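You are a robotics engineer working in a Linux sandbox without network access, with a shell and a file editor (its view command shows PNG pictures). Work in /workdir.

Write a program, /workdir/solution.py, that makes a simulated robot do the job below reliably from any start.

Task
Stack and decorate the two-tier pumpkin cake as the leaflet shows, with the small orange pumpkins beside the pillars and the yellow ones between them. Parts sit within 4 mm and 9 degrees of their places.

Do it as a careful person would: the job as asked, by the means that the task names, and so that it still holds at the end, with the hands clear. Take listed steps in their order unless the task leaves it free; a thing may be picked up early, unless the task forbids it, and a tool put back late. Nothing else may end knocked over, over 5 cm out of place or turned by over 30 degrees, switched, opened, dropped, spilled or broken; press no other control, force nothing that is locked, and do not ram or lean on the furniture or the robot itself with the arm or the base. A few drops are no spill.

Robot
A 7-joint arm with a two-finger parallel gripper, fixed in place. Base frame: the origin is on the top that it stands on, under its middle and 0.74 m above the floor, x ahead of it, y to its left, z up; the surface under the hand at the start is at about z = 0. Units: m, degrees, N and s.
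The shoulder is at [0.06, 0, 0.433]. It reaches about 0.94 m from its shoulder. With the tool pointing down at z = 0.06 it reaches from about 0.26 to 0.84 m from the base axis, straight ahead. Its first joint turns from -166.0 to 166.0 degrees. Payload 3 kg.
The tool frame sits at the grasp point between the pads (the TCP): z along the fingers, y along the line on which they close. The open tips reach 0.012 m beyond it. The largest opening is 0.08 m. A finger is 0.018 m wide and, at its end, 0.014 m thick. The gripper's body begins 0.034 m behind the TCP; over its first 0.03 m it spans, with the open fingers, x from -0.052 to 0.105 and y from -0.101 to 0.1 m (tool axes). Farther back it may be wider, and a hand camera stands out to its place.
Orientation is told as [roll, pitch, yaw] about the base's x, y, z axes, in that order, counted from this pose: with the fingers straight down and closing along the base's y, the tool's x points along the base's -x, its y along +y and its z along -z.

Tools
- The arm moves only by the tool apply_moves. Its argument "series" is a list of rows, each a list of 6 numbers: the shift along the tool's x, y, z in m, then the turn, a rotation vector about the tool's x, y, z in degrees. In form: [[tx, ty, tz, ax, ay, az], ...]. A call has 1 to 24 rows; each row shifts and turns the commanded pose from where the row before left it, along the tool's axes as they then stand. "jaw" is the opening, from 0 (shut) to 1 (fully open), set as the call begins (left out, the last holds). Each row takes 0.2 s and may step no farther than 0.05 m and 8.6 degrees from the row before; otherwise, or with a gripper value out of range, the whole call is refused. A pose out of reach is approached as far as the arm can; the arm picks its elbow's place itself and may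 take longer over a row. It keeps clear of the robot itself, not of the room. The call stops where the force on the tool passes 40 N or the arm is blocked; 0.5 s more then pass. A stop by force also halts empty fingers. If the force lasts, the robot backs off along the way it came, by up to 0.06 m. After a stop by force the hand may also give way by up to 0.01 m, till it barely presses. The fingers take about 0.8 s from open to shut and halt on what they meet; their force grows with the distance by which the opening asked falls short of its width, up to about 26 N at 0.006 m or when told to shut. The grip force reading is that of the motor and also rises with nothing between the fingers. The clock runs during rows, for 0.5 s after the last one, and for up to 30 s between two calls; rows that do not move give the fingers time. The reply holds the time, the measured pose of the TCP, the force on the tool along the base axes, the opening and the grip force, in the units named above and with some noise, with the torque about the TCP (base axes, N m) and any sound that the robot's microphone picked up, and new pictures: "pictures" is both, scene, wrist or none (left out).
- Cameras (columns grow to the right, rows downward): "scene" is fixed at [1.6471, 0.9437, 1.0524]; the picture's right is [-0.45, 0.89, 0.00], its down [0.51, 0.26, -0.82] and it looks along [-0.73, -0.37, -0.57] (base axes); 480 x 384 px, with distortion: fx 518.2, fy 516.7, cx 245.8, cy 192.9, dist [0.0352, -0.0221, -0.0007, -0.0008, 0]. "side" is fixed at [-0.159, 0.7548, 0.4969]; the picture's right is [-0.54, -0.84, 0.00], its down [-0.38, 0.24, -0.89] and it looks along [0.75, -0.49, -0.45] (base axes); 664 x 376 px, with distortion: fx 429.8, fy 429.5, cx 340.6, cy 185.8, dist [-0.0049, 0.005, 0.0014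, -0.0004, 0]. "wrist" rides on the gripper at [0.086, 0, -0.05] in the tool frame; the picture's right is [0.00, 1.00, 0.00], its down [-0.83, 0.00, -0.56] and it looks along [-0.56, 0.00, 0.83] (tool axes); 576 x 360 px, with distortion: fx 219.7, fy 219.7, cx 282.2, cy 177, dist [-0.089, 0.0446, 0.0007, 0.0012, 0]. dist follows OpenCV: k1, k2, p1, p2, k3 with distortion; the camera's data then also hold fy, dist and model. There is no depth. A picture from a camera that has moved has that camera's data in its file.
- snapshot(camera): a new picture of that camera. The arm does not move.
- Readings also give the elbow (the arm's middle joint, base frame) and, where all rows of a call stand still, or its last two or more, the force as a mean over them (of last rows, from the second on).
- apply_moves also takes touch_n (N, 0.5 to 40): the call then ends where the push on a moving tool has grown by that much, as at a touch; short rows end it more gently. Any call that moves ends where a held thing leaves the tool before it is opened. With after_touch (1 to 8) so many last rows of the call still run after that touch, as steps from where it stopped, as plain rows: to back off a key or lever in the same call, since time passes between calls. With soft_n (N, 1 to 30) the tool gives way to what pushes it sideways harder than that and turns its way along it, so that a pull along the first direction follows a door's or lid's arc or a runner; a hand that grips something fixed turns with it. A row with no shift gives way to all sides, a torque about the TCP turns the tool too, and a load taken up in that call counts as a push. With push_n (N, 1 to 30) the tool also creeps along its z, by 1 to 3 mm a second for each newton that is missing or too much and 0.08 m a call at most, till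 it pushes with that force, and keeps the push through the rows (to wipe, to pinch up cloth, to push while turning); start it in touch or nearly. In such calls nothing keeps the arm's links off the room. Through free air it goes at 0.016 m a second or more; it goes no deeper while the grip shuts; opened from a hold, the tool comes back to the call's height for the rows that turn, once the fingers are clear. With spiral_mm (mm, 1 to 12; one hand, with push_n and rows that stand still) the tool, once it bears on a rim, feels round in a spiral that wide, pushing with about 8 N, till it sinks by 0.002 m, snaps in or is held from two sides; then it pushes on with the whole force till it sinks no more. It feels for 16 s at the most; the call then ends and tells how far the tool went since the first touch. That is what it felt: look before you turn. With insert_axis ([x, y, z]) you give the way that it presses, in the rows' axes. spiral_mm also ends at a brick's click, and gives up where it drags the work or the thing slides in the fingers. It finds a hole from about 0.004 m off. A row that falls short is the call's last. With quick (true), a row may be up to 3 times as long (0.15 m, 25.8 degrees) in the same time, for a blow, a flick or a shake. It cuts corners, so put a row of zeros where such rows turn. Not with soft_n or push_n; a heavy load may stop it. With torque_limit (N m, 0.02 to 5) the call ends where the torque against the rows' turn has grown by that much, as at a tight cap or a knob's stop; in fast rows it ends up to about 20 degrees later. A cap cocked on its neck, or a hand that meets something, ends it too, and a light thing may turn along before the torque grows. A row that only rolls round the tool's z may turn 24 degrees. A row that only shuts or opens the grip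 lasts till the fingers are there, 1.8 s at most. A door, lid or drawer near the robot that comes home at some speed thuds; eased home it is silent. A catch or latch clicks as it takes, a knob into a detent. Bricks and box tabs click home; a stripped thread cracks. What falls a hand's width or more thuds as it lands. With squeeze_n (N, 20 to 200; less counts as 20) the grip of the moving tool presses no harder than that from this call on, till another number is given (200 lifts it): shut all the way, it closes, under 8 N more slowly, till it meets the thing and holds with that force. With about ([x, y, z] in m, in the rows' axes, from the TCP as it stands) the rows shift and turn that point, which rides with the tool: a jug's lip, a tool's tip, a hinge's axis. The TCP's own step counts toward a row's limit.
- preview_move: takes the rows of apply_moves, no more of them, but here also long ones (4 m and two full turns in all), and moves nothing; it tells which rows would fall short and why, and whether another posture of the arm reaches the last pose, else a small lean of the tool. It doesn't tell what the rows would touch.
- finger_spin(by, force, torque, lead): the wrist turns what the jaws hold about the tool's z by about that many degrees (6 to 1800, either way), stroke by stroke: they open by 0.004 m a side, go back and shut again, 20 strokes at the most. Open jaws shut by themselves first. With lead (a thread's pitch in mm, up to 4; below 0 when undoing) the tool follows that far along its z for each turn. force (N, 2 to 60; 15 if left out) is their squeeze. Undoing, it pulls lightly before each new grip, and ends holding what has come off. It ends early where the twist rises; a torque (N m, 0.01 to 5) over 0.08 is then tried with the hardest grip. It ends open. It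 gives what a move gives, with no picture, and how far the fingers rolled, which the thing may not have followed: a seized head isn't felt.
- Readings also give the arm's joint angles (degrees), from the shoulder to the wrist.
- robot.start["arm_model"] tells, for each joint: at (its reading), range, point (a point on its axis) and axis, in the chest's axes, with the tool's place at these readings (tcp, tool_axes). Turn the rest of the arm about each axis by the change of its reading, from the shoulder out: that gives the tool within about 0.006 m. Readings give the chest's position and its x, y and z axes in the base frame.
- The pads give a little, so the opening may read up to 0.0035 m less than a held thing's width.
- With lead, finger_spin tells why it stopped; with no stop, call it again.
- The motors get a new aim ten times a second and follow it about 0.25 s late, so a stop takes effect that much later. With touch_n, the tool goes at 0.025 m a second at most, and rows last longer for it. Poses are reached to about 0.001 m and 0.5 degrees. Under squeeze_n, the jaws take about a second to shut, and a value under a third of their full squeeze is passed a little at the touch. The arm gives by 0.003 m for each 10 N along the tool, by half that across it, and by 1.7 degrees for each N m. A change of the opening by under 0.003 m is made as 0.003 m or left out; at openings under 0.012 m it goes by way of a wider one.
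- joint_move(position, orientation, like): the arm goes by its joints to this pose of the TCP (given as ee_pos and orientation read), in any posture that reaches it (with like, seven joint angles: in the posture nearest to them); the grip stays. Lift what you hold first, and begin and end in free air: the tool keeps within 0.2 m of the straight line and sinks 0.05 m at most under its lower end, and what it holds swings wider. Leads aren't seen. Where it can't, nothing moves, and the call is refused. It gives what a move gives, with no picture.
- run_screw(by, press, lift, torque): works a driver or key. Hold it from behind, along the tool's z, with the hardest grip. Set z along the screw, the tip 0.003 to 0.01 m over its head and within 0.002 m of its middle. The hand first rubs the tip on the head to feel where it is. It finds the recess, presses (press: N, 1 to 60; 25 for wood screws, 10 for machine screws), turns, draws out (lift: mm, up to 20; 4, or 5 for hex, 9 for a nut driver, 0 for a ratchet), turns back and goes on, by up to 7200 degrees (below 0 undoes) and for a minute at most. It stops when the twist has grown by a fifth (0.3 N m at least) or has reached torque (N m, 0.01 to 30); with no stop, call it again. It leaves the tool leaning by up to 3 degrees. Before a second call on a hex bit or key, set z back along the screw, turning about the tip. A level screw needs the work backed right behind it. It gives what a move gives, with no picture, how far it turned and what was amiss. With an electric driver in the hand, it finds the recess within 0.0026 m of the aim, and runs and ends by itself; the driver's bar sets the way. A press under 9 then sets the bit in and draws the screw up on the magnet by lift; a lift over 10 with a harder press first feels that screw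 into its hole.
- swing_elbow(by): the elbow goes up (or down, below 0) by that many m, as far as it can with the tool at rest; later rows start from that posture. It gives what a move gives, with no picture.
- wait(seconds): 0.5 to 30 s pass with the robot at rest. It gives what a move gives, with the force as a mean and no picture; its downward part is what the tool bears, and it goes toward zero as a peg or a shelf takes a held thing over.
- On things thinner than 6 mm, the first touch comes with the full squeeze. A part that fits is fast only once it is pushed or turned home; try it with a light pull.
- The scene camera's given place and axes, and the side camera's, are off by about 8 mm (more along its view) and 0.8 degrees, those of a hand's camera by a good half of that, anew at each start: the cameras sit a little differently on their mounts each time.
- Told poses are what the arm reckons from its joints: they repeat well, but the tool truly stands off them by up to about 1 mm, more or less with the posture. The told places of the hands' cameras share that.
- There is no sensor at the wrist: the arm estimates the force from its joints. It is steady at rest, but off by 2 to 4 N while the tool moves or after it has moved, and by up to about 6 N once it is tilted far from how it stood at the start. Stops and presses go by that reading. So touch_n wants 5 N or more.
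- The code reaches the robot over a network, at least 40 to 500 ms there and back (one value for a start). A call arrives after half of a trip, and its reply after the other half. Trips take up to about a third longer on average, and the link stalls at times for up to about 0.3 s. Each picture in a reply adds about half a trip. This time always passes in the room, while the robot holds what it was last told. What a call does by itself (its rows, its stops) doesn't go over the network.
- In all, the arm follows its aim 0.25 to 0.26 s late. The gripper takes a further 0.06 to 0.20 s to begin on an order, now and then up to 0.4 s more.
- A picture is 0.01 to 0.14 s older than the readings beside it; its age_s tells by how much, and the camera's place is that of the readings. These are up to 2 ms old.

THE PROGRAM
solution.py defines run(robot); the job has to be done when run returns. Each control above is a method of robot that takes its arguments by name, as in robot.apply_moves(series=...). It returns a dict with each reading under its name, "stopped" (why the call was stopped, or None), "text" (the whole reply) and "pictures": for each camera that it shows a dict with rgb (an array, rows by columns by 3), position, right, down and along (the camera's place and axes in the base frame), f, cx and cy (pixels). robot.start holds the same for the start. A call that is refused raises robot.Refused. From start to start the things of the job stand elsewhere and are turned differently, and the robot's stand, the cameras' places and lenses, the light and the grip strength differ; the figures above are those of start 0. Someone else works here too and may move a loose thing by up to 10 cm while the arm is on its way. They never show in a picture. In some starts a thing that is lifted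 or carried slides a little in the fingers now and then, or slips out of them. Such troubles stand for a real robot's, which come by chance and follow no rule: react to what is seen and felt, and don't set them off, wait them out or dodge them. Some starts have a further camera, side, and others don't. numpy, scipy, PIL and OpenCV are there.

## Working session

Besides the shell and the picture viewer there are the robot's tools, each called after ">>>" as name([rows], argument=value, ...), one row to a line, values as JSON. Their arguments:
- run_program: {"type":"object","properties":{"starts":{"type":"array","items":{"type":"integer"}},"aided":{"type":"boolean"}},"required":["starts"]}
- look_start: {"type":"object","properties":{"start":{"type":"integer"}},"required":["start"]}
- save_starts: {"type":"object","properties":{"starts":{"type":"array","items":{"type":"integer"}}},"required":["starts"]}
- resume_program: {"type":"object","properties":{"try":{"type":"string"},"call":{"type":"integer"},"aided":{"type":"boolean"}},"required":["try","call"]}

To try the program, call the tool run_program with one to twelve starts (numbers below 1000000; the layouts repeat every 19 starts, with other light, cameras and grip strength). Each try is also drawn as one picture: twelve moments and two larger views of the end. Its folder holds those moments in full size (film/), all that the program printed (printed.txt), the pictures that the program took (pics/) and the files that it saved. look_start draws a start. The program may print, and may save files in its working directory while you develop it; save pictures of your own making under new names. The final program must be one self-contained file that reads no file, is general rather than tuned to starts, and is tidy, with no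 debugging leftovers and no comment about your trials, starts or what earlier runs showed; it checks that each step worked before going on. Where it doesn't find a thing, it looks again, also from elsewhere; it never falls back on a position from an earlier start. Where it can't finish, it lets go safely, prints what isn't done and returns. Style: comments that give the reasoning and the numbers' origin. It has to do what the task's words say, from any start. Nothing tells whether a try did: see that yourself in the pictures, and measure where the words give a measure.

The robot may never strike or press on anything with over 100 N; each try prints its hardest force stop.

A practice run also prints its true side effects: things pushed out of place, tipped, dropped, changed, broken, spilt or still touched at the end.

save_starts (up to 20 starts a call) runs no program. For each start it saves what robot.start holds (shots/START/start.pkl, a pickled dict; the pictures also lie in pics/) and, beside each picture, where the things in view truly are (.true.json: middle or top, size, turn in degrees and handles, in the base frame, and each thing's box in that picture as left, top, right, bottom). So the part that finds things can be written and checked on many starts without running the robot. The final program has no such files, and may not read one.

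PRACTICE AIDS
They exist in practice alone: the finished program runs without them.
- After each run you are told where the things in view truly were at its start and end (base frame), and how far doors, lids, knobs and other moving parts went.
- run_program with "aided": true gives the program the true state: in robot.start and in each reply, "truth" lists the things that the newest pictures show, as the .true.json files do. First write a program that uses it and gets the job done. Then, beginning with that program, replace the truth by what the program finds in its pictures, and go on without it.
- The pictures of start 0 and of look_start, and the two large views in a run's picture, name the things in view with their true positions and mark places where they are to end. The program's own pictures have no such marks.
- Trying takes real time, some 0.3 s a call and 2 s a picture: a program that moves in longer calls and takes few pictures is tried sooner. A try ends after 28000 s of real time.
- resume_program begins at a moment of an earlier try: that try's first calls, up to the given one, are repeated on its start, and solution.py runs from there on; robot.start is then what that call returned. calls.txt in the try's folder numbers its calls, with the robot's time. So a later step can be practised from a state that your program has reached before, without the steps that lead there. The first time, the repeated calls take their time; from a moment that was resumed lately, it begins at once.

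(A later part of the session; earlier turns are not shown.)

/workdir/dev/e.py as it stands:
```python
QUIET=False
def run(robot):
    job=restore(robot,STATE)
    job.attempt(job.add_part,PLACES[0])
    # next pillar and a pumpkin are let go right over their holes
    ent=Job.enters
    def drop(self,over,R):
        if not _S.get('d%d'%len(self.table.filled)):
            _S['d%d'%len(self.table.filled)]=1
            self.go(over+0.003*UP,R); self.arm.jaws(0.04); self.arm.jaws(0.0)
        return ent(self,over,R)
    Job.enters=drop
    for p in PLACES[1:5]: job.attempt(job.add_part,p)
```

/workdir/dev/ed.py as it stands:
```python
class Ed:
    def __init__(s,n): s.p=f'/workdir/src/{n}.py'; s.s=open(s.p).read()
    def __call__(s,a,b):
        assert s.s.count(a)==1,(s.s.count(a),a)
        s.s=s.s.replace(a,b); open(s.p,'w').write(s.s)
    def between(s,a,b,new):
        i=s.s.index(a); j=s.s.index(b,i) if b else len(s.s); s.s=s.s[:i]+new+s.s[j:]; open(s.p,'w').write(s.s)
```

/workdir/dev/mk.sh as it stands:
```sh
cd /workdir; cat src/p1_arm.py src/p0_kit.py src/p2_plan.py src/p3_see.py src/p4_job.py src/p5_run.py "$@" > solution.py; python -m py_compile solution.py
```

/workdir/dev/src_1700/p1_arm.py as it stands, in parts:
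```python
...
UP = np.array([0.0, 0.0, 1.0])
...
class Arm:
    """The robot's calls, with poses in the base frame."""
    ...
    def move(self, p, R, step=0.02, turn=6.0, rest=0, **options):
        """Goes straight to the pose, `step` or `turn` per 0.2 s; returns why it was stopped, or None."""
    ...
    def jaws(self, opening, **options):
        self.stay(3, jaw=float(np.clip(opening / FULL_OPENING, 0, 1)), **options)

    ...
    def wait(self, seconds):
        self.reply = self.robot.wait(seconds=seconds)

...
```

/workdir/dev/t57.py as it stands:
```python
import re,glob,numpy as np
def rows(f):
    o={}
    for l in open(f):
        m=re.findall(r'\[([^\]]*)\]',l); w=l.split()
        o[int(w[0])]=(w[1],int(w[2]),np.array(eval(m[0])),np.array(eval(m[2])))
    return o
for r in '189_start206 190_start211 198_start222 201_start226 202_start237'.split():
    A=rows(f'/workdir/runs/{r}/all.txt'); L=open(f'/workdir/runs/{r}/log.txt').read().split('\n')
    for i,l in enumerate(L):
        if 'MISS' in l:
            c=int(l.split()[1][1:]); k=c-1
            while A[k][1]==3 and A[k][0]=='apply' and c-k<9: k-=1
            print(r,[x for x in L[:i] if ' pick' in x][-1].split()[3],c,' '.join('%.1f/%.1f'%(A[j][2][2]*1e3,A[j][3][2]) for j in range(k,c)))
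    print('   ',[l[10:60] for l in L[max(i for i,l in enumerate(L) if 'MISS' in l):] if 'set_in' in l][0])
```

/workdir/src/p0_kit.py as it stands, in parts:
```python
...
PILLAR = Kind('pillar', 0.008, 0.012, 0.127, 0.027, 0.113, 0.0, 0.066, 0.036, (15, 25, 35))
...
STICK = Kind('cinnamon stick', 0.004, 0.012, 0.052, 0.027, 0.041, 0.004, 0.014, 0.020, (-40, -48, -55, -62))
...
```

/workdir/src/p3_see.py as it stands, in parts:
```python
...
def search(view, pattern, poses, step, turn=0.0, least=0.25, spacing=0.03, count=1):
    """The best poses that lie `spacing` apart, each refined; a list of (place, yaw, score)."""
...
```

```bash
cd /workdir; sed -n 215,223p runs/207_start266/calls.txt | cut -c1-200; cat > dev/x.py <<'EOF'
def run(robot):
    arm=Arm(robot); p,R=arm.p,arm.R
    arm.jaws(ORDER, squeeze_n=SQ); w,f=arm.width,arm.squeeze
    s=arm.move(p+0.022*UP,R,step=0.006) or arm.move(p+0.038*UP,R) or arm.move(p+0.055*UP,R,step=0.004)
    k=0
    while not s and k<8:
        k+=1; s=arm.move(p+0.055*UP+[0.02*k,-0.005*k,0],R,step=0.004)
    print('w %.4f f %.0f k %d'%(w,f,k), (s or 'no slip')[:40], arm.p, arm.width, 't',arm.reply['clock'])
    arm.wait(3)
EOF
echo "ORDER=0.0;SQ=200" > dev/e.py; sh dev/mk.sh dev/e.py dev/x.py
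```

```text
215 381.9 s apply_moves
216 383.4 s apply_moves
217 385.0 s apply_moves
218 386.9 s apply_moves
219 388.6 s apply_moves
220 389.7 s apply_moves
221 391.5 s joint_move
222 393.7 s apply_moves
223 394.9 s joint_move
```

>>> resume_program(try="207_start266", call=217, aided=true)

```text
start 266: the program ran to its end; ended at 413 s after 13 calls; force stops 0; side effects: cake pumpkin is still touched; picture: runs/208_start266/film.png
truly, at the start (base frame, m): cake pillar middle [0.684, 0.355, 0.07], turned -177.0 degrees; cake pillar middle [0.749, 0.358, 0.07], turned -177.0 degrees; cake pillar middle [0.814, 0.362, 0.07], turned -177.0 degrees; small sugar pumpkin middle [0.262, 0.37, 0.036], turned -178.0 degrees; small sugar pumpkin middle [0.198, 0.368, 0.036], turned -178.0 degrees; small sugar pumpkin middle [0.2, 0.303, 0.036], turned -178.0 degrees; small sugar pumpkin middle [0.265, 0.305, 0.036], turned -178.0 degrees; small sugar pumpkin middle [0.133, 0.365, 0.036], turned -178.0 degrees; small sugar pumpkin middle [0.135, 0.3, 0.036], turned -178.0 degrees; small cake tier middle [0.757, 0.209, 0.073], turned -177.0 degrees; large sugar pumpkin middle [0.244, 0.21, 0.041], turned -178.0 degrees; cinnamon stick middle [0.159, 0.206, 0.032], turned -178.0 degrees; large cake tier middle [0.465, 0.255, 0.039], turned -180.0 degrees; cake leaflet middle [0.465, -0.025, 0.133], turned 180.0 degrees; decoration board middle [0.202, 0.258, 0.017], turned -178.0 degrees; tier board middle [0.755, 0.243, 0.026], turned -177.0 degrees
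truly, at the end (base frame, m): cake pillar middle [0.466, 0.209, 0.07], turned 26.0 degrees; cake pillar middle [0.426, 0.277, 0.07], turned -113.0 degrees; cake pillar middle [0.504, 0.277, 0.07], turned -101.0 degrees; small sugar pumpkin middle [0.465, 0.174, 0.08], turned 31.0 degrees; small sugar pumpkin middle [0.198, 0.368, 0.036], turned -178.0 degrees; small sugar pumpkin middle [0.2, 0.303, 0.036], turned -178.0 degrees; small sugar pumpkin middle [0.265, 0.305, 0.036], turned -178.0 degrees; small sugar pumpkin middle [0.291, 0.325, 0.091], turned -177.0 degrees; small sugar pumpkin middle [0.135, 0.3, 0.036], turned -178.0 degrees; small cake tier middle [0.757, 0.209, 0.073], turned -177.0 degrees; large sugar pumpkin middle [0.244, 0.21, 0.041], turned -178.0 degrees; cinnamon stick middle [0.159, 0.206, 0.032], turned -178.0 degrees; decoration board middle [0.202, 0.258, 0.017], turned -178.0 degrees; large cake tier middle [0.465, 0.255, 0.039], turned 180.0 degrees; cake leaflet middle [0.465, -0.025, 0.133], turned 180.0 degrees
w 0.0242 f 23 k 8 no slip [0.2912 0.325  0.101 ] 0.0242 t 409.4
```

```bash
cd /workdir; ls -d runs/203*; for d in runs/203*; do cat $d/printed.txt | cut -c1-100 | head -8; done | head -50; grep -h come_over runs/18[89]_*/log.txt runs/19*/log.txt runs/20[12456]_*/log.txt | python3 -c "
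import sys,re,numpy as np
for l in sys.stdin:
    m=re.search(r'slid \[([^\]]*)\]',l)
    if m:
        v=np.array(m.group(1).split(),float)
        if np.linalg.norm(v)>4.5: print(l[:6],v,end='; ')
"
```

```text
runs/203_start0
runs/203_start10
runs/203_start11
runs/203_start2
runs/203_start3
runs/203_start4
runs/203_start5
runs/203_start6
runs/203_start7
runs/203_start8
  143  [ 0.3  2.  19.9];    60  [-8.6  1.  21.2];   114  [-10.6   1.   25.3];   154  [-4.3  1.8  2. ];   630  [ 5.5 -1.  -0.9];    99  [ 5.  -1.1 14.5];   141  [ 5.  -1.  -1.8];   147  [11.3 -1.1  0.2];   272  [11.3 -1.1  0.2];   141  [13.9 -1.1 20.5];   122  [ 5.3  0.1 -1.9];    61  [ 2.1  1.  12.9];    99  [ 7.  -1.  18.3];   616  [5.1 1.2 0.2]; 
```

```bash
cd /workdir; ls runs/203_start0; cat runs/203_start0/log.txt | cut -c1-120 | tail -12; ls -t dev/*.py | head -12; grep -l "floor" dev/*.py
```

```text
all.txt
calls.txt
film
film.png
log.txt
pics
printed.txt
s000_overview.pkl
s001_calibrate.pkl
s002_calibrate.pkl
s003_calibrate.pkl
s004_calibrate.pkl
s005_lookatboards.pkl
s006_lookatboards.pkl
solution.py
state000_survey.txt
    0 c0 glance Disc(middle=array([0.4, 0.2, 0. ]), yaw=0.0) Pose(middle=array([0.4, 0. , 0. ]), yaw=np.float64(-92.4236
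    4 c2 overview [462.  253.9   0. ] [463.3  76.7   0. ] [86, 107]
   24 c10 calibrate [-3.8  0.4 -8.1 -5.7  3.1  3.4] [464.4 255.    0. ] 149.9
   33 c14 look_at_boards [] 11 True pics 7
   52 c25 DROP 0.105 [283. 301. 105.] 42 2 [281. 259.  29.]
   72 c36 DROP 0.105 [274. 364. 105.] 2009 2 [1449. 1993. -727.]
   94 c47 DROP 0.15 [263. 291. 150.] 2106 4 [1449. 2032. -727.]
  115 c58 DROP 0.15 [246. 347. 150.] 174 2 [102. 445.  13.]
  135 c69 DROP 0.074 [263. 282.  74.] 39 2 [238. 253.  29.]
  155 c80 DROP 0.074 [259. 323.  74.] 38 2 [232. 350.  29.]
dev/e.py
dev/x.py
dev/t60.py
dev/_state.py
dev/e2.py
dev/t59.py
dev/t58.py
dev/t56.py
dev/t57.py
dev/t55.py
dev/t54.py
dev/e1.py
dev/base.py
dev/chain.py
dev/job_truth.py
dev/lib0.py
dev/p4_pinch.py
dev/t19.py
dev/t2.py
dev/t21.py
dev/t23.py
dev/t3.py
dev/t35.py
dev/t37.py
dev/t39.py
dev/t4.py
dev/t40.py
dev/t5.py
dev/w.py
```

```bash
cd /workdir; grep -h DROP runs/203_*/log.txt | awk '{d[$4]=d[$4]" "$8} END{for(k in d) print k, d[k]}'; grep -n "DROP" -B16 -A4 runs/203_start0/solution.py | tail -30
```

```text
0.105  42 2009 95 225 48 42 40 56 82 134 70 61 82 28 78 1 90 66 90 88
0.074  39 38 19 53 44 111 33 20 41 66 92 102 103 123 65 41 116 121 518 109
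0.15  2106 174 48 23 378 446 77 56 35 48 718 39 172 212 58 44 100 99 103 103
2283-    _S['job'] = job = Job(_Counted(robot)); rng=np.random.default_rng(int(robot.start['ee_pos'][0]*1e4)); arm,table=job.arm,job.table
2284-    job.glance(); job.survey(); cake=table.cake.middle
2285-    parts=sorted([e for e in table.waiting if e[0] in (ORANGE,YELLOW)],key=lambda e:apart(e[1],cake))
2286-    zs=rng.permutation([0.074,0.074,0.105,0.105,0.15,0.15]); known=[]
2287-    for (kind,spot),z in zip(parts,zs):
2288-        try:
2289-            way=job.planner.best(pick_ways(kind,spot),table.obstacles(skip=spot)); arm.jaws(kind.opening); job.travel(way)
2290-            table.waiting=[e for e in table.waiting if e[1] is not spot]; table.holders.append((kind,spot))
2291-            (grasp,R)=way.poses[2]; arm.move(*way.poses[1]); arm.move(grasp,R,step=0.008); arm.jaws(0.0); arm.move(at_height(grasp,z),R,step=0.008)
2292-            if arm.width<0.02: L('LOST'); continue
2293-            d=unit(at_height(cake-spot,0)); s=rng.uniform(0.01,max(0.02,min(0.15,apart(cake,spot)-0.17)))
2294-            p=at_height(grasp+s*d,z); arm.move(p,R); arm.jaws(0.030); arm.move(at_height(p,0.2),R,step=0.04); arm.wait(3)
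2295-            v=job.planner.best(view_ways(at_height(p,0)+circle(0.2,0),0.42,(5,),hand_balls(0.03)),table.obstacles(),0.012); job.travel(v)
2296-            seen=[np.array(t['centre']) for c in ('wrist','scene') for t in robot.snapshot(camera=c)['truth'] if t['name']=='small sugar pumpkin']
2297-            new=[c for c in seen if all(np.linalg.norm(c-k)>0.012 for k in known+[at_height(e[1],0.036) for e in table.waiting])]
2298-            known+=new
2299:            L('DROP',z,np.round(p*1e3),'gone' if not new else round(apart(new[0],p)*1e3),len(new),new and np.round(new[0]*1e3))
2300-        except Trouble as e: L('ERR',e)
```

```bash
cd /workdir/dev; cat > e2.py <<'EOF'
from ed import Ed
e=Ed('p5_run')
e('''        arm.jaws(0.0, squeeze_n=20 if kind is STICK else 200)       # the full squeeze cracks cinnamon
''','''        # The full squeeze cracks cinnamon, and would shoot a slipping pumpkin out like a pip.
        arm.jaws(0.0, squeeze_n=200 if kind is PILLAR else 20)
''')
e('''        self.strength = arm.squeeze
''','''        if kind is PILLAR:
            self.strength = arm.squeeze
''')
e("# the full squeeze; each grip tells it anew","# the full squeeze; the pillars' grips tell it anew")
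EOF
python e2.py; cd ..; awk 'length>120{print FILENAME": "FNR}' src/*.py; echo "QUIET=False" > dev/e.py; sh dev/mk.sh dev/debug.py dev/e.py
```

```text
(no output)
```

>>> run_program(starts=[270,271,272,273,274,275,276,277,278,279], aided=true)

```text
start 270: the program ran to its end; ended at 729 s after 496 calls; force stops 0; side effects: none; picture: runs/209_start270/film.png
truly, at the start (base frame, m): cake pillar middle [0.699, 0.398, 0.07], turned 180.0 degrees; cake pillar middle [0.764, 0.398, 0.07], turned 180.0 degrees; cake pillar middle [0.829, 0.397, 0.07], turned 180.0 degrees; small sugar pumpkin middle [0.262, 0.381, 0.036], turned 177.0 degrees; small sugar pumpkin middle [0.197, 0.384, 0.036], turned 177.0 degrees; small sugar pumpkin middle [0.194, 0.319, 0.036], turned 177.0 degrees; small sugar pumpkin middle [0.259, 0.316, 0.036], turned 177.0 degrees; small sugar pumpkin middle [0.132, 0.387, 0.036], turned 177.0 degrees; small sugar pumpkin middle [0.129, 0.322, 0.036], turned 177.0 degrees; small cake tier middle [0.763, 0.248, 0.073], turned 180.0 degrees; large sugar pumpkin middle [0.23, 0.223, 0.041], turned 177.0 degrees; cinnamon stick middle [0.145, 0.227, 0.032], turned 177.0 degrees; large cake tier middle [0.465, 0.255, 0.039], turned -180.0 degrees; decoration board middle [0.192, 0.274, 0.017], turned 177.0 degrees
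truly, at the end (base frame, m): cake pillar middle [0.465, 0.21, 0.07], turned -89.0 degrees; cake pillar middle [0.504, 0.278, 0.07], turned -123.0 degrees; cake pillar middle [0.426, 0.277, 0.07], turned -119.0 degrees; small sugar pumpkin middle [0.465, 0.174, 0.08], turned -3.0 degrees; small sugar pumpkin middle [0.536, 0.215, 0.08], turned 73.0 degrees; small sugar pumpkin middle [0.395, 0.295, 0.08], turned 162.0 degrees; small sugar pumpkin middle [0.465, 0.336, 0.08], turned -157.0 degrees; small sugar pumpkin middle [0.535, 0.296, 0.08], turned 137.0 degrees; small sugar pumpkin middle [0.395, 0.214, 0.08], turned 72.0 degrees; small cake tier middle [0.464, 0.255, 0.148], turned -60.0 degrees; large sugar pumpkin middle [0.465, 0.254, 0.188], turned 100.0 degrees; cinnamon stick middle [0.465, 0.254, 0.221], turned -177.0 degrees; large cake tier middle [0.465, 0.255, 0.039], turned -180.0 degrees; cake leaflet middle [0.504, -0.032, 0.133], turned 176.0 degrees; decoration board middle [0.192, 0.274, 0.017], turned 177.0 degrees; tier board middle [0.763, 0.283, 0.026], turned 180.0 degrees

start 271: the program ran to its end; ended at 795 s after 514 calls; force stops 0; side effects: none; picture: runs/209_start271/film.png
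truly, at the start (base frame, m): cake pillar middle [0.706, 0.359, 0.07], turned -179.0 degrees; cake pillar middle [0.771, 0.36, 0.07], turned -179.0 degrees; cake pillar middle [0.836, 0.362, 0.07], turned -179.0 degrees; small sugar pumpkin middle [0.221, 0.42, 0.036], turned -168.0 degrees; small sugar pumpkin middle [0.157, 0.407, 0.036], turned -168.0 degrees; small sugar pumpkin middle [0.17, 0.343, 0.036], turned -168.0 degrees; small sugar pumpkin middle [0.234, 0.356, 0.036], turned -168.0 degrees; small sugar pumpkin middle [0.093, 0.394, 0.036], turned -168.0 degrees; small sugar pumpkin middle [0.106, 0.33, 0.036], turned -168.0 degrees; small cake tier middle [0.775, 0.211, 0.073], turned -179.0 degrees; large sugar pumpkin middle [0.228, 0.258, 0.041], turned -168.0 degrees; cinnamon stick middle [0.145, 0.241, 0.032], turned -168.0 degrees; cake leaflet middle [0.494, -0.033, 0.133], turned 177.0 degrees
truly, at the end (base frame, m): cake pillar middle [0.465, 0.21, 0.07], turned -85.0 degrees; cake pillar middle [0.504, 0.277, 0.07], turned -122.0 degrees; cake pillar middle [0.426, 0.278, 0.07], turned -134.0 degrees; small sugar pumpkin middle [0.465, 0.174, 0.08], turned 26.0 degrees; small sugar pumpkin middle [0.535, 0.215, 0.08], turned 86.0 degrees; small sugar pumpkin middle [0.395, 0.295, 0.08], turned -109.0 degrees; small sugar pumpkin middle [0.465, 0.336, 0.08], turned -158.0 degrees; small sugar pumpkin middle [0.535, 0.295, 0.08], turned 136.0 degrees; small sugar pumpkin middle [0.395, 0.214, 0.08], turned 71.0 degrees; small cake tier middle [0.464, 0.255, 0.148], turned -60.0 degrees; large sugar pumpkin middle [0.464, 0.255, 0.188], turned 158.0 degrees; cinnamon stick middle [0.464, 0.255, 0.221], turned 179.0 degrees; large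 cake tier middle [0.465, 0.255, 0.039], turned 180.0 degrees; cake leaflet middle [0.494, -0.033, 0.133], turned 177.0 degrees; decoration board middle [0.179, 0.299, 0.017], turned -168.0 degrees; tier board middle [0.774, 0.246, 0.026], turned -179.0 degrees
TROUBLE come_over the large pumpkin is not in the fingers

start 272: the program ran to its end; ended at 701 s after 520 calls; force stops 0; side effects: none; picture: runs/209_start272/film.png
truly, at the start (base frame, m): cake pillar middle [0.676, 0.378, 0.07], turned -177.0 degrees; cake pillar middle [0.741, 0.381, 0.07], turned -177.0 degrees; cake pillar middle [0.805, 0.385, 0.07], turned -177.0 degrees; small sugar pumpkin middle [0.255, 0.394, 0.036], turned -174.0 degrees; small sugar pumpkin middle [0.19, 0.387, 0.036], turned -174.0 degrees; small sugar pumpkin middle [0.197, 0.322, 0.036], turned -174.0 degrees; small sugar pumpkin middle [0.262, 0.33, 0.036], turned -174.0 degrees; small sugar pumpkin middle [0.126, 0.38, 0.036], turned -174.0 degrees; small sugar pumpkin middle [0.133, 0.315, 0.036], turned -174.0 degrees; small cake tier middle [0.749, 0.232, 0.073], turned -177.0 degrees; large sugar pumpkin middle [0.248, 0.232, 0.041], turned -174.0 degrees; cinnamon stick middle [0.163, 0.223, 0.032], turned -174.0 degrees; decoration board middle [0.203, 0.278, 0.017], turned -174.0 degrees
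truly, at the end (base frame, m): cake pillar middle [0.426, 0.277, 0.07], turned -92.0 degrees; cake pillar middle [0.465, 0.21, 0.07], turned -118.0 degrees; cake pillar middle [0.504, 0.277, 0.07], turned -112.0 degrees; small sugar pumpkin middle [0.395, 0.295, 0.08], turned 173.0 degrees; small sugar pumpkin middle [0.395, 0.214, 0.08], turned 155.0 degrees; small sugar pumpkin middle [0.535, 0.295, 0.08], turned 153.0 degrees; small sugar pumpkin middle [0.535, 0.215, 0.08], turned 144.0 degrees; small sugar pumpkin middle [0.466, 0.174, 0.08], turned 38.0 degrees; small sugar pumpkin middle [0.465, 0.335, 0.08], turned 153.0 degrees; small cake tier middle [0.464, 0.255, 0.148], turned -60.0 degrees; large sugar pumpkin middle [0.464, 0.256, 0.188], turned 122.0 degrees; cinnamon stick middle [0.464, 0.256, 0.221], turned 127.0 degrees; large cake tier middle [0.465, 0.255, 0.039], turned -180.0 degrees; cake leaflet middle [0.462, -0.028, 0.133], turned 179.0 degrees; tier board middle [0.747, 0.267, 0.026], turned -177.0 degrees; decoration board middle [0.203, 0.277, 0.017], turned -174.0 degrees

start 273: the program ran to its end; ended at 737 s after 506 calls; force stops 0; side effects: none; picture: runs/209_start273/film.png
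truly, at the start (base frame, m): cake pillar middle [0.664, 0.368, 0.07], turned -169.0 degrees; cake pillar middle [0.728, 0.381, 0.07], turned -169.0 degrees; cake pillar middle [0.791, 0.394, 0.07], turned -169.0 degrees; small sugar pumpkin middle [0.207, 0.406, 0.036], turned -164.0 degrees; small sugar pumpkin middle [0.145, 0.388, 0.036], turned -164.0 degrees; small sugar pumpkin middle [0.163, 0.326, 0.036], turned -164.0 degrees; small sugar pumpkin middle [0.226, 0.344, 0.036], turned -164.0 degrees; small sugar pumpkin middle [0.083, 0.37, 0.036], turned -164.0 degrees; small sugar pumpkin middle [0.101, 0.307, 0.036], turned -164.0 degrees; small cake tier middle [0.757, 0.234, 0.073], turned -169.0 degrees; large sugar pumpkin middle [0.228, 0.246, 0.041], turned -164.0 degrees; cinnamon stick middle [0.147, 0.222, 0.032], turned -164.0 degrees; large cake tier middle [0.465, 0.255, 0.039], turned -180.0 degrees; decoration board middle [0.176, 0.282, 0.017], turned -164.0 degrees; cake leaflet middle [0.436, -0.031, 0.133], turned -174.0 degrees
truly, at the end (base frame, m): cake pillar middle [0.504, 0.277, 0.07], turned 172.0 degrees; cake pillar middle [0.426, 0.278, 0.07], turned -38.0 degrees; cake pillar middle [0.465, 0.21, 0.07], turned -99.0 degrees; small sugar pumpkin middle [0.535, 0.296, 0.08], turned 141.0 degrees; small sugar pumpkin middle [0.465, 0.336, 0.08], turned -157.0 degrees; small sugar pumpkin middle [0.465, 0.174, 0.08], turned -13.0 degrees; small sugar pumpkin middle [0.395, 0.215, 0.08], turned 152.0 degrees; small sugar pumpkin middle [0.395, 0.296, 0.08], turned -118.0 degrees; small sugar pumpkin middle [0.535, 0.214, 0.08], turned 61.0 degrees; small cake tier middle [0.464, 0.255, 0.148], turned -60.0 degrees; large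 sugar pumpkin middle [0.464, 0.255, 0.188], turned 117.0 degrees; cinnamon stick middle [0.465, 0.255, 0.221], turned -141.0 degrees; large cake tier middle [0.465, 0.255, 0.039], turned 180.0 degrees; cake leaflet middle [0.436, -0.031, 0.133], turned -174.0 degrees; tier board middle [0.75, 0.268, 0.026], turned -169.0 degrees; decoration board middle [0.176, 0.282, 0.017], turned -164.0 degrees

start 274: the program ran to its end; ended at 734 s after 500 calls; force stops 0; side effects: none; picture: runs/209_start274/film.png
truly, at the start (base frame, m): cake pillar middle [0.686, 0.39, 0.07], turned 174.0 degrees; cake pillar middle [0.75, 0.383, 0.07], turned 174.0 degrees; cake pillar middle [0.815, 0.376, 0.07], turned 174.0 degrees; small sugar pumpkin middle [0.258, 0.399, 0.036], turned 172.0 degrees; small sugar pumpkin middle [0.194, 0.408, 0.036], turned 172.0 degrees; small sugar pumpkin middle [0.185, 0.343, 0.036], turned 172.0 degrees; small sugar pumpkin middle [0.249, 0.334, 0.036], turned 172.0 degrees; small sugar pumpkin middle [0.13, 0.416, 0.036], turned 172.0 degrees; small sugar pumpkin middle [0.121, 0.352, 0.036], turned 172.0 degrees; small cake tier middle [0.734, 0.234, 0.073], turned 174.0 degrees; large sugar pumpkin middle [0.212, 0.244, 0.041], turned 172.0 degrees; cinnamon stick middle [0.128, 0.255, 0.032], turned 172.0 degrees; decoration board middle [0.179, 0.299, 0.017], turned 172.0 degrees; large cake tier middle [0.465, 0.255, 0.039], turned -180.0 degrees
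truly, at the end (base frame, m): cake pillar middle [0.504, 0.278, 0.07], turned -111.0 degrees; cake pillar middle [0.427, 0.278, 0.07], turned -119.0 degrees; cake pillar middle [0.466, 0.211, 0.07], turned -112.0 degrees; small sugar pumpkin middle [0.535, 0.295, 0.08], turned 101.0 degrees; small sugar pumpkin middle [0.464, 0.336, 0.08], turned -178.0 degrees; small sugar pumpkin middle [0.465, 0.174, 0.08], turned -8.0 degrees; small sugar pumpkin middle [0.395, 0.215, 0.08], turned 143.0 degrees; small sugar pumpkin middle [0.395, 0.295, 0.08], turned -113.0 degrees; small sugar pumpkin middle [0.535, 0.215, 0.08], turned 98.0 degrees; small cake tier middle [0.465, 0.255, 0.148], turned -60.0 degrees; large sugar pumpkin middle [0.464, 0.255, 0.188], turned 92.0 degrees; cinnamon stick middle [0.464, 0.255, 0.221], turned 128.0 degrees; large cake tier middle [0.465, 0.255, 0.039], turned -180.0 degrees; cake leaflet middle [0.448, -0.025, 0.133], turned 177.0 degrees; tier board middle [0.738, 0.269, 0.026], turned 174.0 degrees; decoration board middle [0.179, 0.299, 0.017], turned 172.0 degrees

start 275: the program ran to its end; ended at 670 s after 492 calls; force stops 0; side effects: none; picture: runs/209_start275/film.png
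truly, at the start (base frame, m): cake pillar middle [0.726, -0.248, 0.07], turned 131.0 degrees; cake pillar middle [0.77, -0.297, 0.07], turned 131.0 degrees; cake pillar middle [0.813, -0.346, 0.07], turned 131.0 degrees; small sugar pumpkin middle [0.419, 0.075, 0.036], turned 138.0 degrees; small sugar pumpkin middle [0.371, 0.119, 0.036], turned 138.0 degrees; small sugar pumpkin middle [0.327, 0.071, 0.036], turned 138.0 degrees; small sugar pumpkin middle [0.375, 0.027, 0.036], turned 138.0 degrees; small sugar pumpkin middle [0.323, 0.163, 0.036], turned 138.0 degrees; small sugar pumpkin middle [0.279, 0.115, 0.036], turned 138.0 degrees; small cake tier middle [0.657, -0.396, 0.073], turned 131.0 degrees; large sugar pumpkin middle [0.293, -0.026, 0.041], turned 138.0 degrees; cinnamon stick middle [0.23, 0.031, 0.032], turned 138.0 degrees; decoration board middle [0.297, 0.038, 0.017], turned 138.0 degrees; large cake tier middle [0.474, -0.184, 0.039], turned 135.0 degrees
truly, at the end (base frame, m): cake pillar middle [0.518, -0.195, 0.07], turned -124.0 degrees; cake pillar middle [0.462, -0.14, 0.07], turned -168.0 degrees; cake pillar middle [0.442, -0.215, 0.07], turned -156.0 degrees; small sugar pumpkin middle [0.552, -0.204, 0.08], turned 103.0 degrees; small sugar pumpkin middle [0.531, -0.126, 0.08], turned 123.0 degrees; small sugar pumpkin middle [0.416, -0.241, 0.08], turned -62.0 degrees; small sugar pumpkin middle [0.396, -0.162, 0.08], turned 93.0 degrees; small sugar pumpkin middle [0.452, -0.106, 0.08], turned 113.0 degrees; small sugar pumpkin middle [0.495, -0.262, 0.08], turned 87.0 degrees; small cake tier middle [0.474, -0.183, 0.148], turned -105.0 degrees; large sugar pumpkin middle [0.473, -0.182, 0.188], turned 178.0 degrees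; cinnamon stick middle [0.473, -0.182, 0.221], turned 154.0 degrees; large cake tier middle [0.474, -0.184, 0.039], turned 135.0 degrees; cake leaflet middle [0.262, -0.368, 0.133], turned 142.0 degrees; tier board middle [0.683, -0.373, 0.026], turned 131.0 degrees; decoration board middle [0.297, 0.038, 0.017], turned 138.0 degrees

start 276: the program ran to its end; ended at 778 s after 505 calls; force stops 0; side effects: none; picture: runs/209_start276/film.png
truly, at the start (base frame, m): cake pillar middle [0.707, 0.389, 0.07], turned 168.0 degrees; cake pillar middle [0.77, 0.376, 0.07], turned 168.0 degrees; cake pillar middle [0.834, 0.363, 0.07], turned 168.0 degrees; small sugar pumpkin middle [0.231, 0.419, 0.036], turned -170.0 degrees; small sugar pumpkin middle [0.167, 0.407, 0.036], turned -170.0 degrees; small sugar pumpkin middle [0.178, 0.343, 0.036], turned -170.0 degrees; small sugar pumpkin middle [0.242, 0.355, 0.036], turned -170.0 degrees; small sugar pumpkin middle [0.103, 0.396, 0.036], turned -170.0 degrees; small sugar pumpkin middle [0.114, 0.332, 0.036], turned -170.0 degrees; small cake tier middle [0.74, 0.229, 0.073], turned 168.0 degrees; large sugar pumpkin middle [0.234, 0.257, 0.041], turned -170.0 degrees; cinnamon stick middle [0.15, 0.242, 0.032], turned -170.0 degrees; large cake tier middle [0.465, 0.255, 0.039], turned -180.0 degrees; decoration board middle [0.186, 0.299, 0.017], turned -170.0 degrees; cake leaflet middle [0.445, -0.028, 0.133], turned -178.0 degrees
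truly, at the end (base frame, m): cake pillar middle [0.504, 0.278, 0.07], turned -112.0 degrees; cake pillar middle [0.427, 0.278, 0.07], turned -113.0 degrees; cake pillar middle [0.465, 0.211, 0.07], turned -131.0 degrees; small sugar pumpkin middle [0.535, 0.295, 0.08], turned 105.0 degrees; small sugar pumpkin middle [0.395, 0.214, 0.08], turned 160.0 degrees; small sugar pumpkin middle [0.465, 0.173, 0.08], turned -5.0 degrees; small sugar pumpkin middle [0.465, 0.336, 0.08], turned -155.0 degrees; small sugar pumpkin middle [0.395, 0.296, 0.08], turned -110.0 degrees; small sugar pumpkin middle [0.535, 0.214, 0.08], turned 170.0 degrees; small cake tier middle [0.465, 0.255, 0.148], turned -60.0 degrees; large sugar pumpkin middle [0.464, 0.255, 0.188], turned 160.0 degrees; cinnamon stick middle [0.464, 0.255, 0.221], turned 144.0 degrees; large cake tier middle [0.465, 0.255, 0.039], turned -180.0 degrees; cake leaflet middle [0.445, -0.028, 0.133], turned -178.0 degrees; tier board middle [0.747, 0.263, 0.026], turned 168.0 degrees; decoration board middle [0.186, 0.299, 0.017], turned -170.0 degrees

start 277: the program ran to its end; ended at 737 s after 500 calls; force stops 0; side effects: none; picture: runs/209_start277/film.png
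truly, at the start (base frame, m): cake pillar middle [0.687, 0.38, 0.07], turned -169.0 degrees; cake pillar middle [0.751, 0.393, 0.07], turned -169.0 degrees; cake pillar middle [0.814, 0.406, 0.07], turned -169.0 degrees; small sugar pumpkin middle [0.223, 0.401, 0.036], turned -174.0 degrees; small sugar pumpkin middle [0.158, 0.394, 0.036], turned -174.0 degrees; small sugar pumpkin middle [0.165, 0.329, 0.036], turned -174.0 degrees; small sugar pumpkin middle [0.23, 0.336, 0.036], turned -174.0 degrees; small sugar pumpkin middle [0.093, 0.387, 0.036], turned -174.0 degrees; small sugar pumpkin middle [0.1, 0.322, 0.036], turned -174.0 degrees; small cake tier middle [0.781, 0.246, 0.073], turned -169.0 degrees; large sugar pumpkin middle [0.215, 0.239, 0.041], turned -174.0 degrees; cinnamon stick middle [0.13, 0.23, 0.032], turned -174.0 degrees; decoration board middle [0.17, 0.285, 0.017], turned -174.0 degrees; large cake tier middle [0.465, 0.255, 0.039], turned -180.0 degrees
truly, at the end (base frame, m): cake pillar middle [0.426, 0.277, 0.07], turned -79.0 degrees; cake pillar middle [0.465, 0.21, 0.07], turned -115.0 degrees; cake pillar middle [0.504, 0.278, 0.07], turned -123.0 degrees; small sugar pumpkin middle [0.395, 0.295, 0.08], turned -145.0 degrees; small sugar pumpkin middle [0.395, 0.214, 0.08], turned 142.0 degrees; small sugar pumpkin middle [0.535, 0.295, 0.08], turned 153.0 degrees; small sugar pumpkin middle [0.535, 0.215, 0.08], turned 124.0 degrees; small sugar pumpkin middle [0.465, 0.175, 0.08], turned 40.0 degrees; small sugar pumpkin middle [0.465, 0.335, 0.08], turned 134.0 degrees; small cake tier middle [0.465, 0.256, 0.148], turned -60.0 degrees; large sugar pumpkin middle [0.465, 0.256, 0.188], turned 106.0 degrees; cinnamon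 stick middle [0.465, 0.256, 0.221], turned -174.0 degrees; large cake tier middle [0.465, 0.255, 0.039], turned 180.0 degrees; cake leaflet middle [0.449, -0.026, 0.133], turned 178.0 degrees; decoration board middle [0.17, 0.285, 0.017], turned -174.0 degrees; tier board middle [0.774, 0.281, 0.026], turned -168.0 degrees

start 278: the program ran to its end; ended at 748 s after 497 calls; force stops 0; side effects: none; picture: runs/209_start278/film.png
truly, at the start (base frame, m): cake pillar middle [0.702, 0.316, 0.07], turned 179.0 degrees; cake pillar middle [0.767, 0.315, 0.07], turned 179.0 degrees; cake pillar middle [0.832, 0.315, 0.07], turned 179.0 degrees; small sugar pumpkin middle [0.264, 0.366, 0.036], turned -178.0 degrees; small sugar pumpkin middle [0.199, 0.364, 0.036], turned -178.0 degrees; small sugar pumpkin middle [0.202, 0.299, 0.036], turned -178.0 degrees; small sugar pumpkin middle [0.267, 0.302, 0.036], turned -178.0 degrees; small sugar pumpkin middle [0.134, 0.362, 0.036], turned -178.0 degrees; small sugar pumpkin middle [0.137, 0.297, 0.036], turned -178.0 degrees; small cake tier middle [0.766, 0.165, 0.073], turned 179.0 degrees; large sugar pumpkin middle [0.245, 0.206, 0.041], turned -178.0 degrees; cinnamon stick middle [0.16, 0.203, 0.032], turned -178.0 degrees; decoration board middle [0.203, 0.254, 0.017], turned -178.0 degrees; large cake tier middle [0.465, 0.205, 0.039], turned -180.0 degrees
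truly, at the end (base frame, m): cake pillar middle [0.504, 0.228, 0.07], turned -70.0 degrees; cake pillar middle [0.427, 0.228, 0.07], turned -114.0 degrees; cake pillar middle [0.465, 0.16, 0.07], turned -105.0 degrees; small sugar pumpkin middle [0.535, 0.245, 0.08], turned 143.0 degrees; small sugar pumpkin middle [0.465, 0.286, 0.08], turned -168.0 degrees; small sugar pumpkin middle [0.465, 0.124, 0.08], turned 77.0 degrees; small sugar pumpkin middle [0.395, 0.165, 0.08], turned 152.0 degrees; small sugar pumpkin middle [0.395, 0.245, 0.08], turned -118.0 degrees; small sugar pumpkin middle [0.535, 0.164, 0.08], turned 152.0 degrees; small cake tier middle [0.465, 0.205, 0.148], turned -60.0 degrees; large sugar pumpkin middle [0.465, 0.205, 0.188], turned 108.0 degrees; cinnamon stick middle [0.464, 0.205, 0.221], turned 143.0 degrees; large cake tier middle [0.465, 0.205, 0.039], turned -180.0 degrees; cake leaflet middle [0.483, -0.079, 0.133], turned 178.0 degrees; tier board middle [0.766, 0.2, 0.026], turned 179.0 degrees; decoration board middle [0.203, 0.254, 0.017], turned -178.0 degrees

start 279: the program ran to its end; ended at 744 s after 507 calls; force stops 0; side effects: none; picture: runs/209_start279/film.png
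truly, at the start (base frame, m): cake pillar middle [0.664, 0.392, 0.07], turned 176.0 degrees; cake pillar middle [0.728, 0.387, 0.07], turned 176.0 degrees; cake pillar middle [0.793, 0.382, 0.07], turned 176.0 degrees; small sugar pumpkin middle [0.259, 0.391, 0.036], turned 175.0 degrees; small sugar pumpkin middle [0.194, 0.396, 0.036], turned 175.0 degrees; small sugar pumpkin middle [0.189, 0.331, 0.036], turned 175.0 degrees; small sugar pumpkin middle [0.253, 0.326, 0.036], turned 175.0 degrees; small sugar pumpkin middle [0.129, 0.402, 0.036], turned 175.0 degrees; small sugar pumpkin middle [0.124, 0.337, 0.036], turned 175.0 degrees; small cake tier middle [0.717, 0.237, 0.073], turned 176.0 degrees; large sugar pumpkin middle [0.221, 0.233, 0.041], turned 175.0 degrees; cinnamon stick middle [0.136, 0.24, 0.032], turned 175.0 degrees; cake leaflet middle [0.473, -0.028, 0.133], turned 180.0 degrees; large cake tier middle [0.465, 0.255, 0.039], turned -180.0 degrees
truly, at the end (base frame, m): cake pillar middle [0.504, 0.278, 0.07], turned -95.0 degrees; cake pillar middle [0.426, 0.278, 0.07], turned -129.0 degrees; cake pillar middle [0.466, 0.211, 0.07], turned -112.0 degrees; small sugar pumpkin middle [0.535, 0.296, 0.08], turned 105.0 degrees; small sugar pumpkin middle [0.465, 0.336, 0.08], turned -174.0 degrees; small sugar pumpkin middle [0.465, 0.174, 0.08], turned -5.0 degrees; small sugar pumpkin middle [0.395, 0.215, 0.08], turned 145.0 degrees; small sugar pumpkin middle [0.395, 0.296, 0.08], turned -110.0 degrees; small sugar pumpkin middle [0.535, 0.215, 0.08], turned 161.0 degrees; small cake tier middle [0.464, 0.256, 0.148], turned -60.0 degrees; large sugar pumpkin middle [0.464, 0.256, 0.188], turned 96.0 degrees; cinnamon stick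 middle [0.464, 0.257, 0.221], turned -167.0 degrees; large cake tier middle [0.465, 0.255, 0.039], turned -180.0 degrees; cake leaflet middle [0.473, -0.028, 0.133], turned 180.0 degrees; tier board middle [0.72, 0.273, 0.026], turned 176.0 degrees; decoration board middle [0.185, 0.287, 0.017], turned 175.0 degrees
```

```bash
cd /workdir; grep -E "TIGHT|CHANGE|MISS|SOUND|STOP" runs/209_start*/log.txt | cut -c10-150; grep -A6 TROUBLE runs/209_start271/log.txt | cut -c1-150; cp -r src dev/src_1815; sh dev/mk.sh; sed -n 1,45p solution.py; grep -nE "open\(|pickle|truth|print\(" solution.py
```

```text
start271/log.txt:  650 c429    STOP joint_move the held thing left the tool; the commanded pose is now the measured o [-0.8, 0.1, -1.1]
start272/log.txt:  669 c493 enters MISS
start272/log.txt:  676 c499 enters MISS
start272/log.txt:  683 c505 enters MISS
start279/log.txt:  248 c157 enters MISS
  652 c429 TROUBLE in come_over the large pumpkin is not in the fingers pic 44
  652 c429 back_off 
  652 c429 check_holder False
  673 c437 find_fallen large pumpkin (array([296.5, 348. ,  16.4]), 'err', array([-0.5, -0. , -0.4]), 'tilt', 54, 55, 'share', np.float64(0.85))
  693 c446 pick_up 0.0431 -60 [-33.1  -4.8  24.4]
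  716 c457 locate_cake [464.7 256.4   0. ] 29.3
  722 c461 come_over (array([-0.8,  1.4,  1.1]), 1) slid [ 2.2 -1.4 -0.7] [0. 0. 0.]
"""Stacks and decorates the two-tier pumpkin cake, in the leaflet's order.

Lengths are in m, angles in degrees, forces in N; places are in the base frame, table at z = 0.
Sizes of the kit and of the hand are fixed; every place is found anew in the pictures.
"""
import contextlib
import functools
import itertools
from collections import namedtuple

import cv2
import numpy as np
from scipy.ndimage import gaussian_filter1d, map_coordinates
from scipy.optimize import least_squares
from scipy.spatial.transform import Rotation

UP = np.array([0.0, 0.0, 1.0])
FINGERS_DOWN = np.diag([-1.0, 1.0, -1.0])   # the tool's axes at orientation [0, 0, 0]
FULL_OPENING = 0.08


class Trouble(Exception):
    """A step did not work; the caller looks again and retries, or gives up."""


# ---------------------------------------------------------------------------------- geometry

def heading(azimuth):
    return np.array([np.cos(np.radians(azimuth)), np.sin(np.radians(azimuth)), 0.0])


def azimuth_of(v):
    return np.degrees(np.arctan2(v[1], v[0]))


def tilt_of(axis):
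    return np.degrees(np.arccos(np.clip(axis[2], -1, 1)))


def wrap(angle, period=360.0):
    return (angle + period / 2) % period - period / 2


def at_height(point, z):
    return np.array([point[0], point[1], z])
2205:            print(f'Could not put the held thing back: {further}.')
2207:        print(f'Stopped: {trouble}. Not done:', ', '.join(left + ['small tier'] * (not self.table.stacked)))
```

```bash
cd /workdir/dev; sed -i "s/'189_start206 190_start211 198_start222 201_start226 202_start237'/'209_start272 209_start279'/; s/c-k<9/c-k<11/" t57.py; python t57.py; grep -B1 -m1 MISS ../runs/209_start272/log.txt | cut -c1-140
```

```text
209_start272 cinnamon 493 249.2/0.4 248.0/0.1 247.1/0.0 247.1/0.0 246.8/2.9 245.4/1.3 245.3/6.5
209_start272 cinnamon 499 251.8/-0.3 249.5/0.1 248.4/-0.1 247.4/0.0 246.9/1.9 246.9/3.4
209_start272 cinnamon 505 252.2/-0.1 249.5/0.6 248.4/1.0 247.5/0.8 247.0/3.2 247.0/4.7
     set_in [-1.9  1.8] [0.201, 0.241] 0
209_start279 orange 157 111.6/-0.4 110.7/-1.1 109.5/-1.8 108.4/-0.6 108.4/-0.7 107.0/-0.9 106.0/-0.9 104.7/-0.2 103.3/2.5
     set_in [-0.3 -0.4] [0.058, 0.102] 0
  655 c481 come_over (array([ 0.2, -0.2,  0.6]), 0) slid [0. 0. 0.] [0. 0. 0.]
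  669 c493 enters MISS
```

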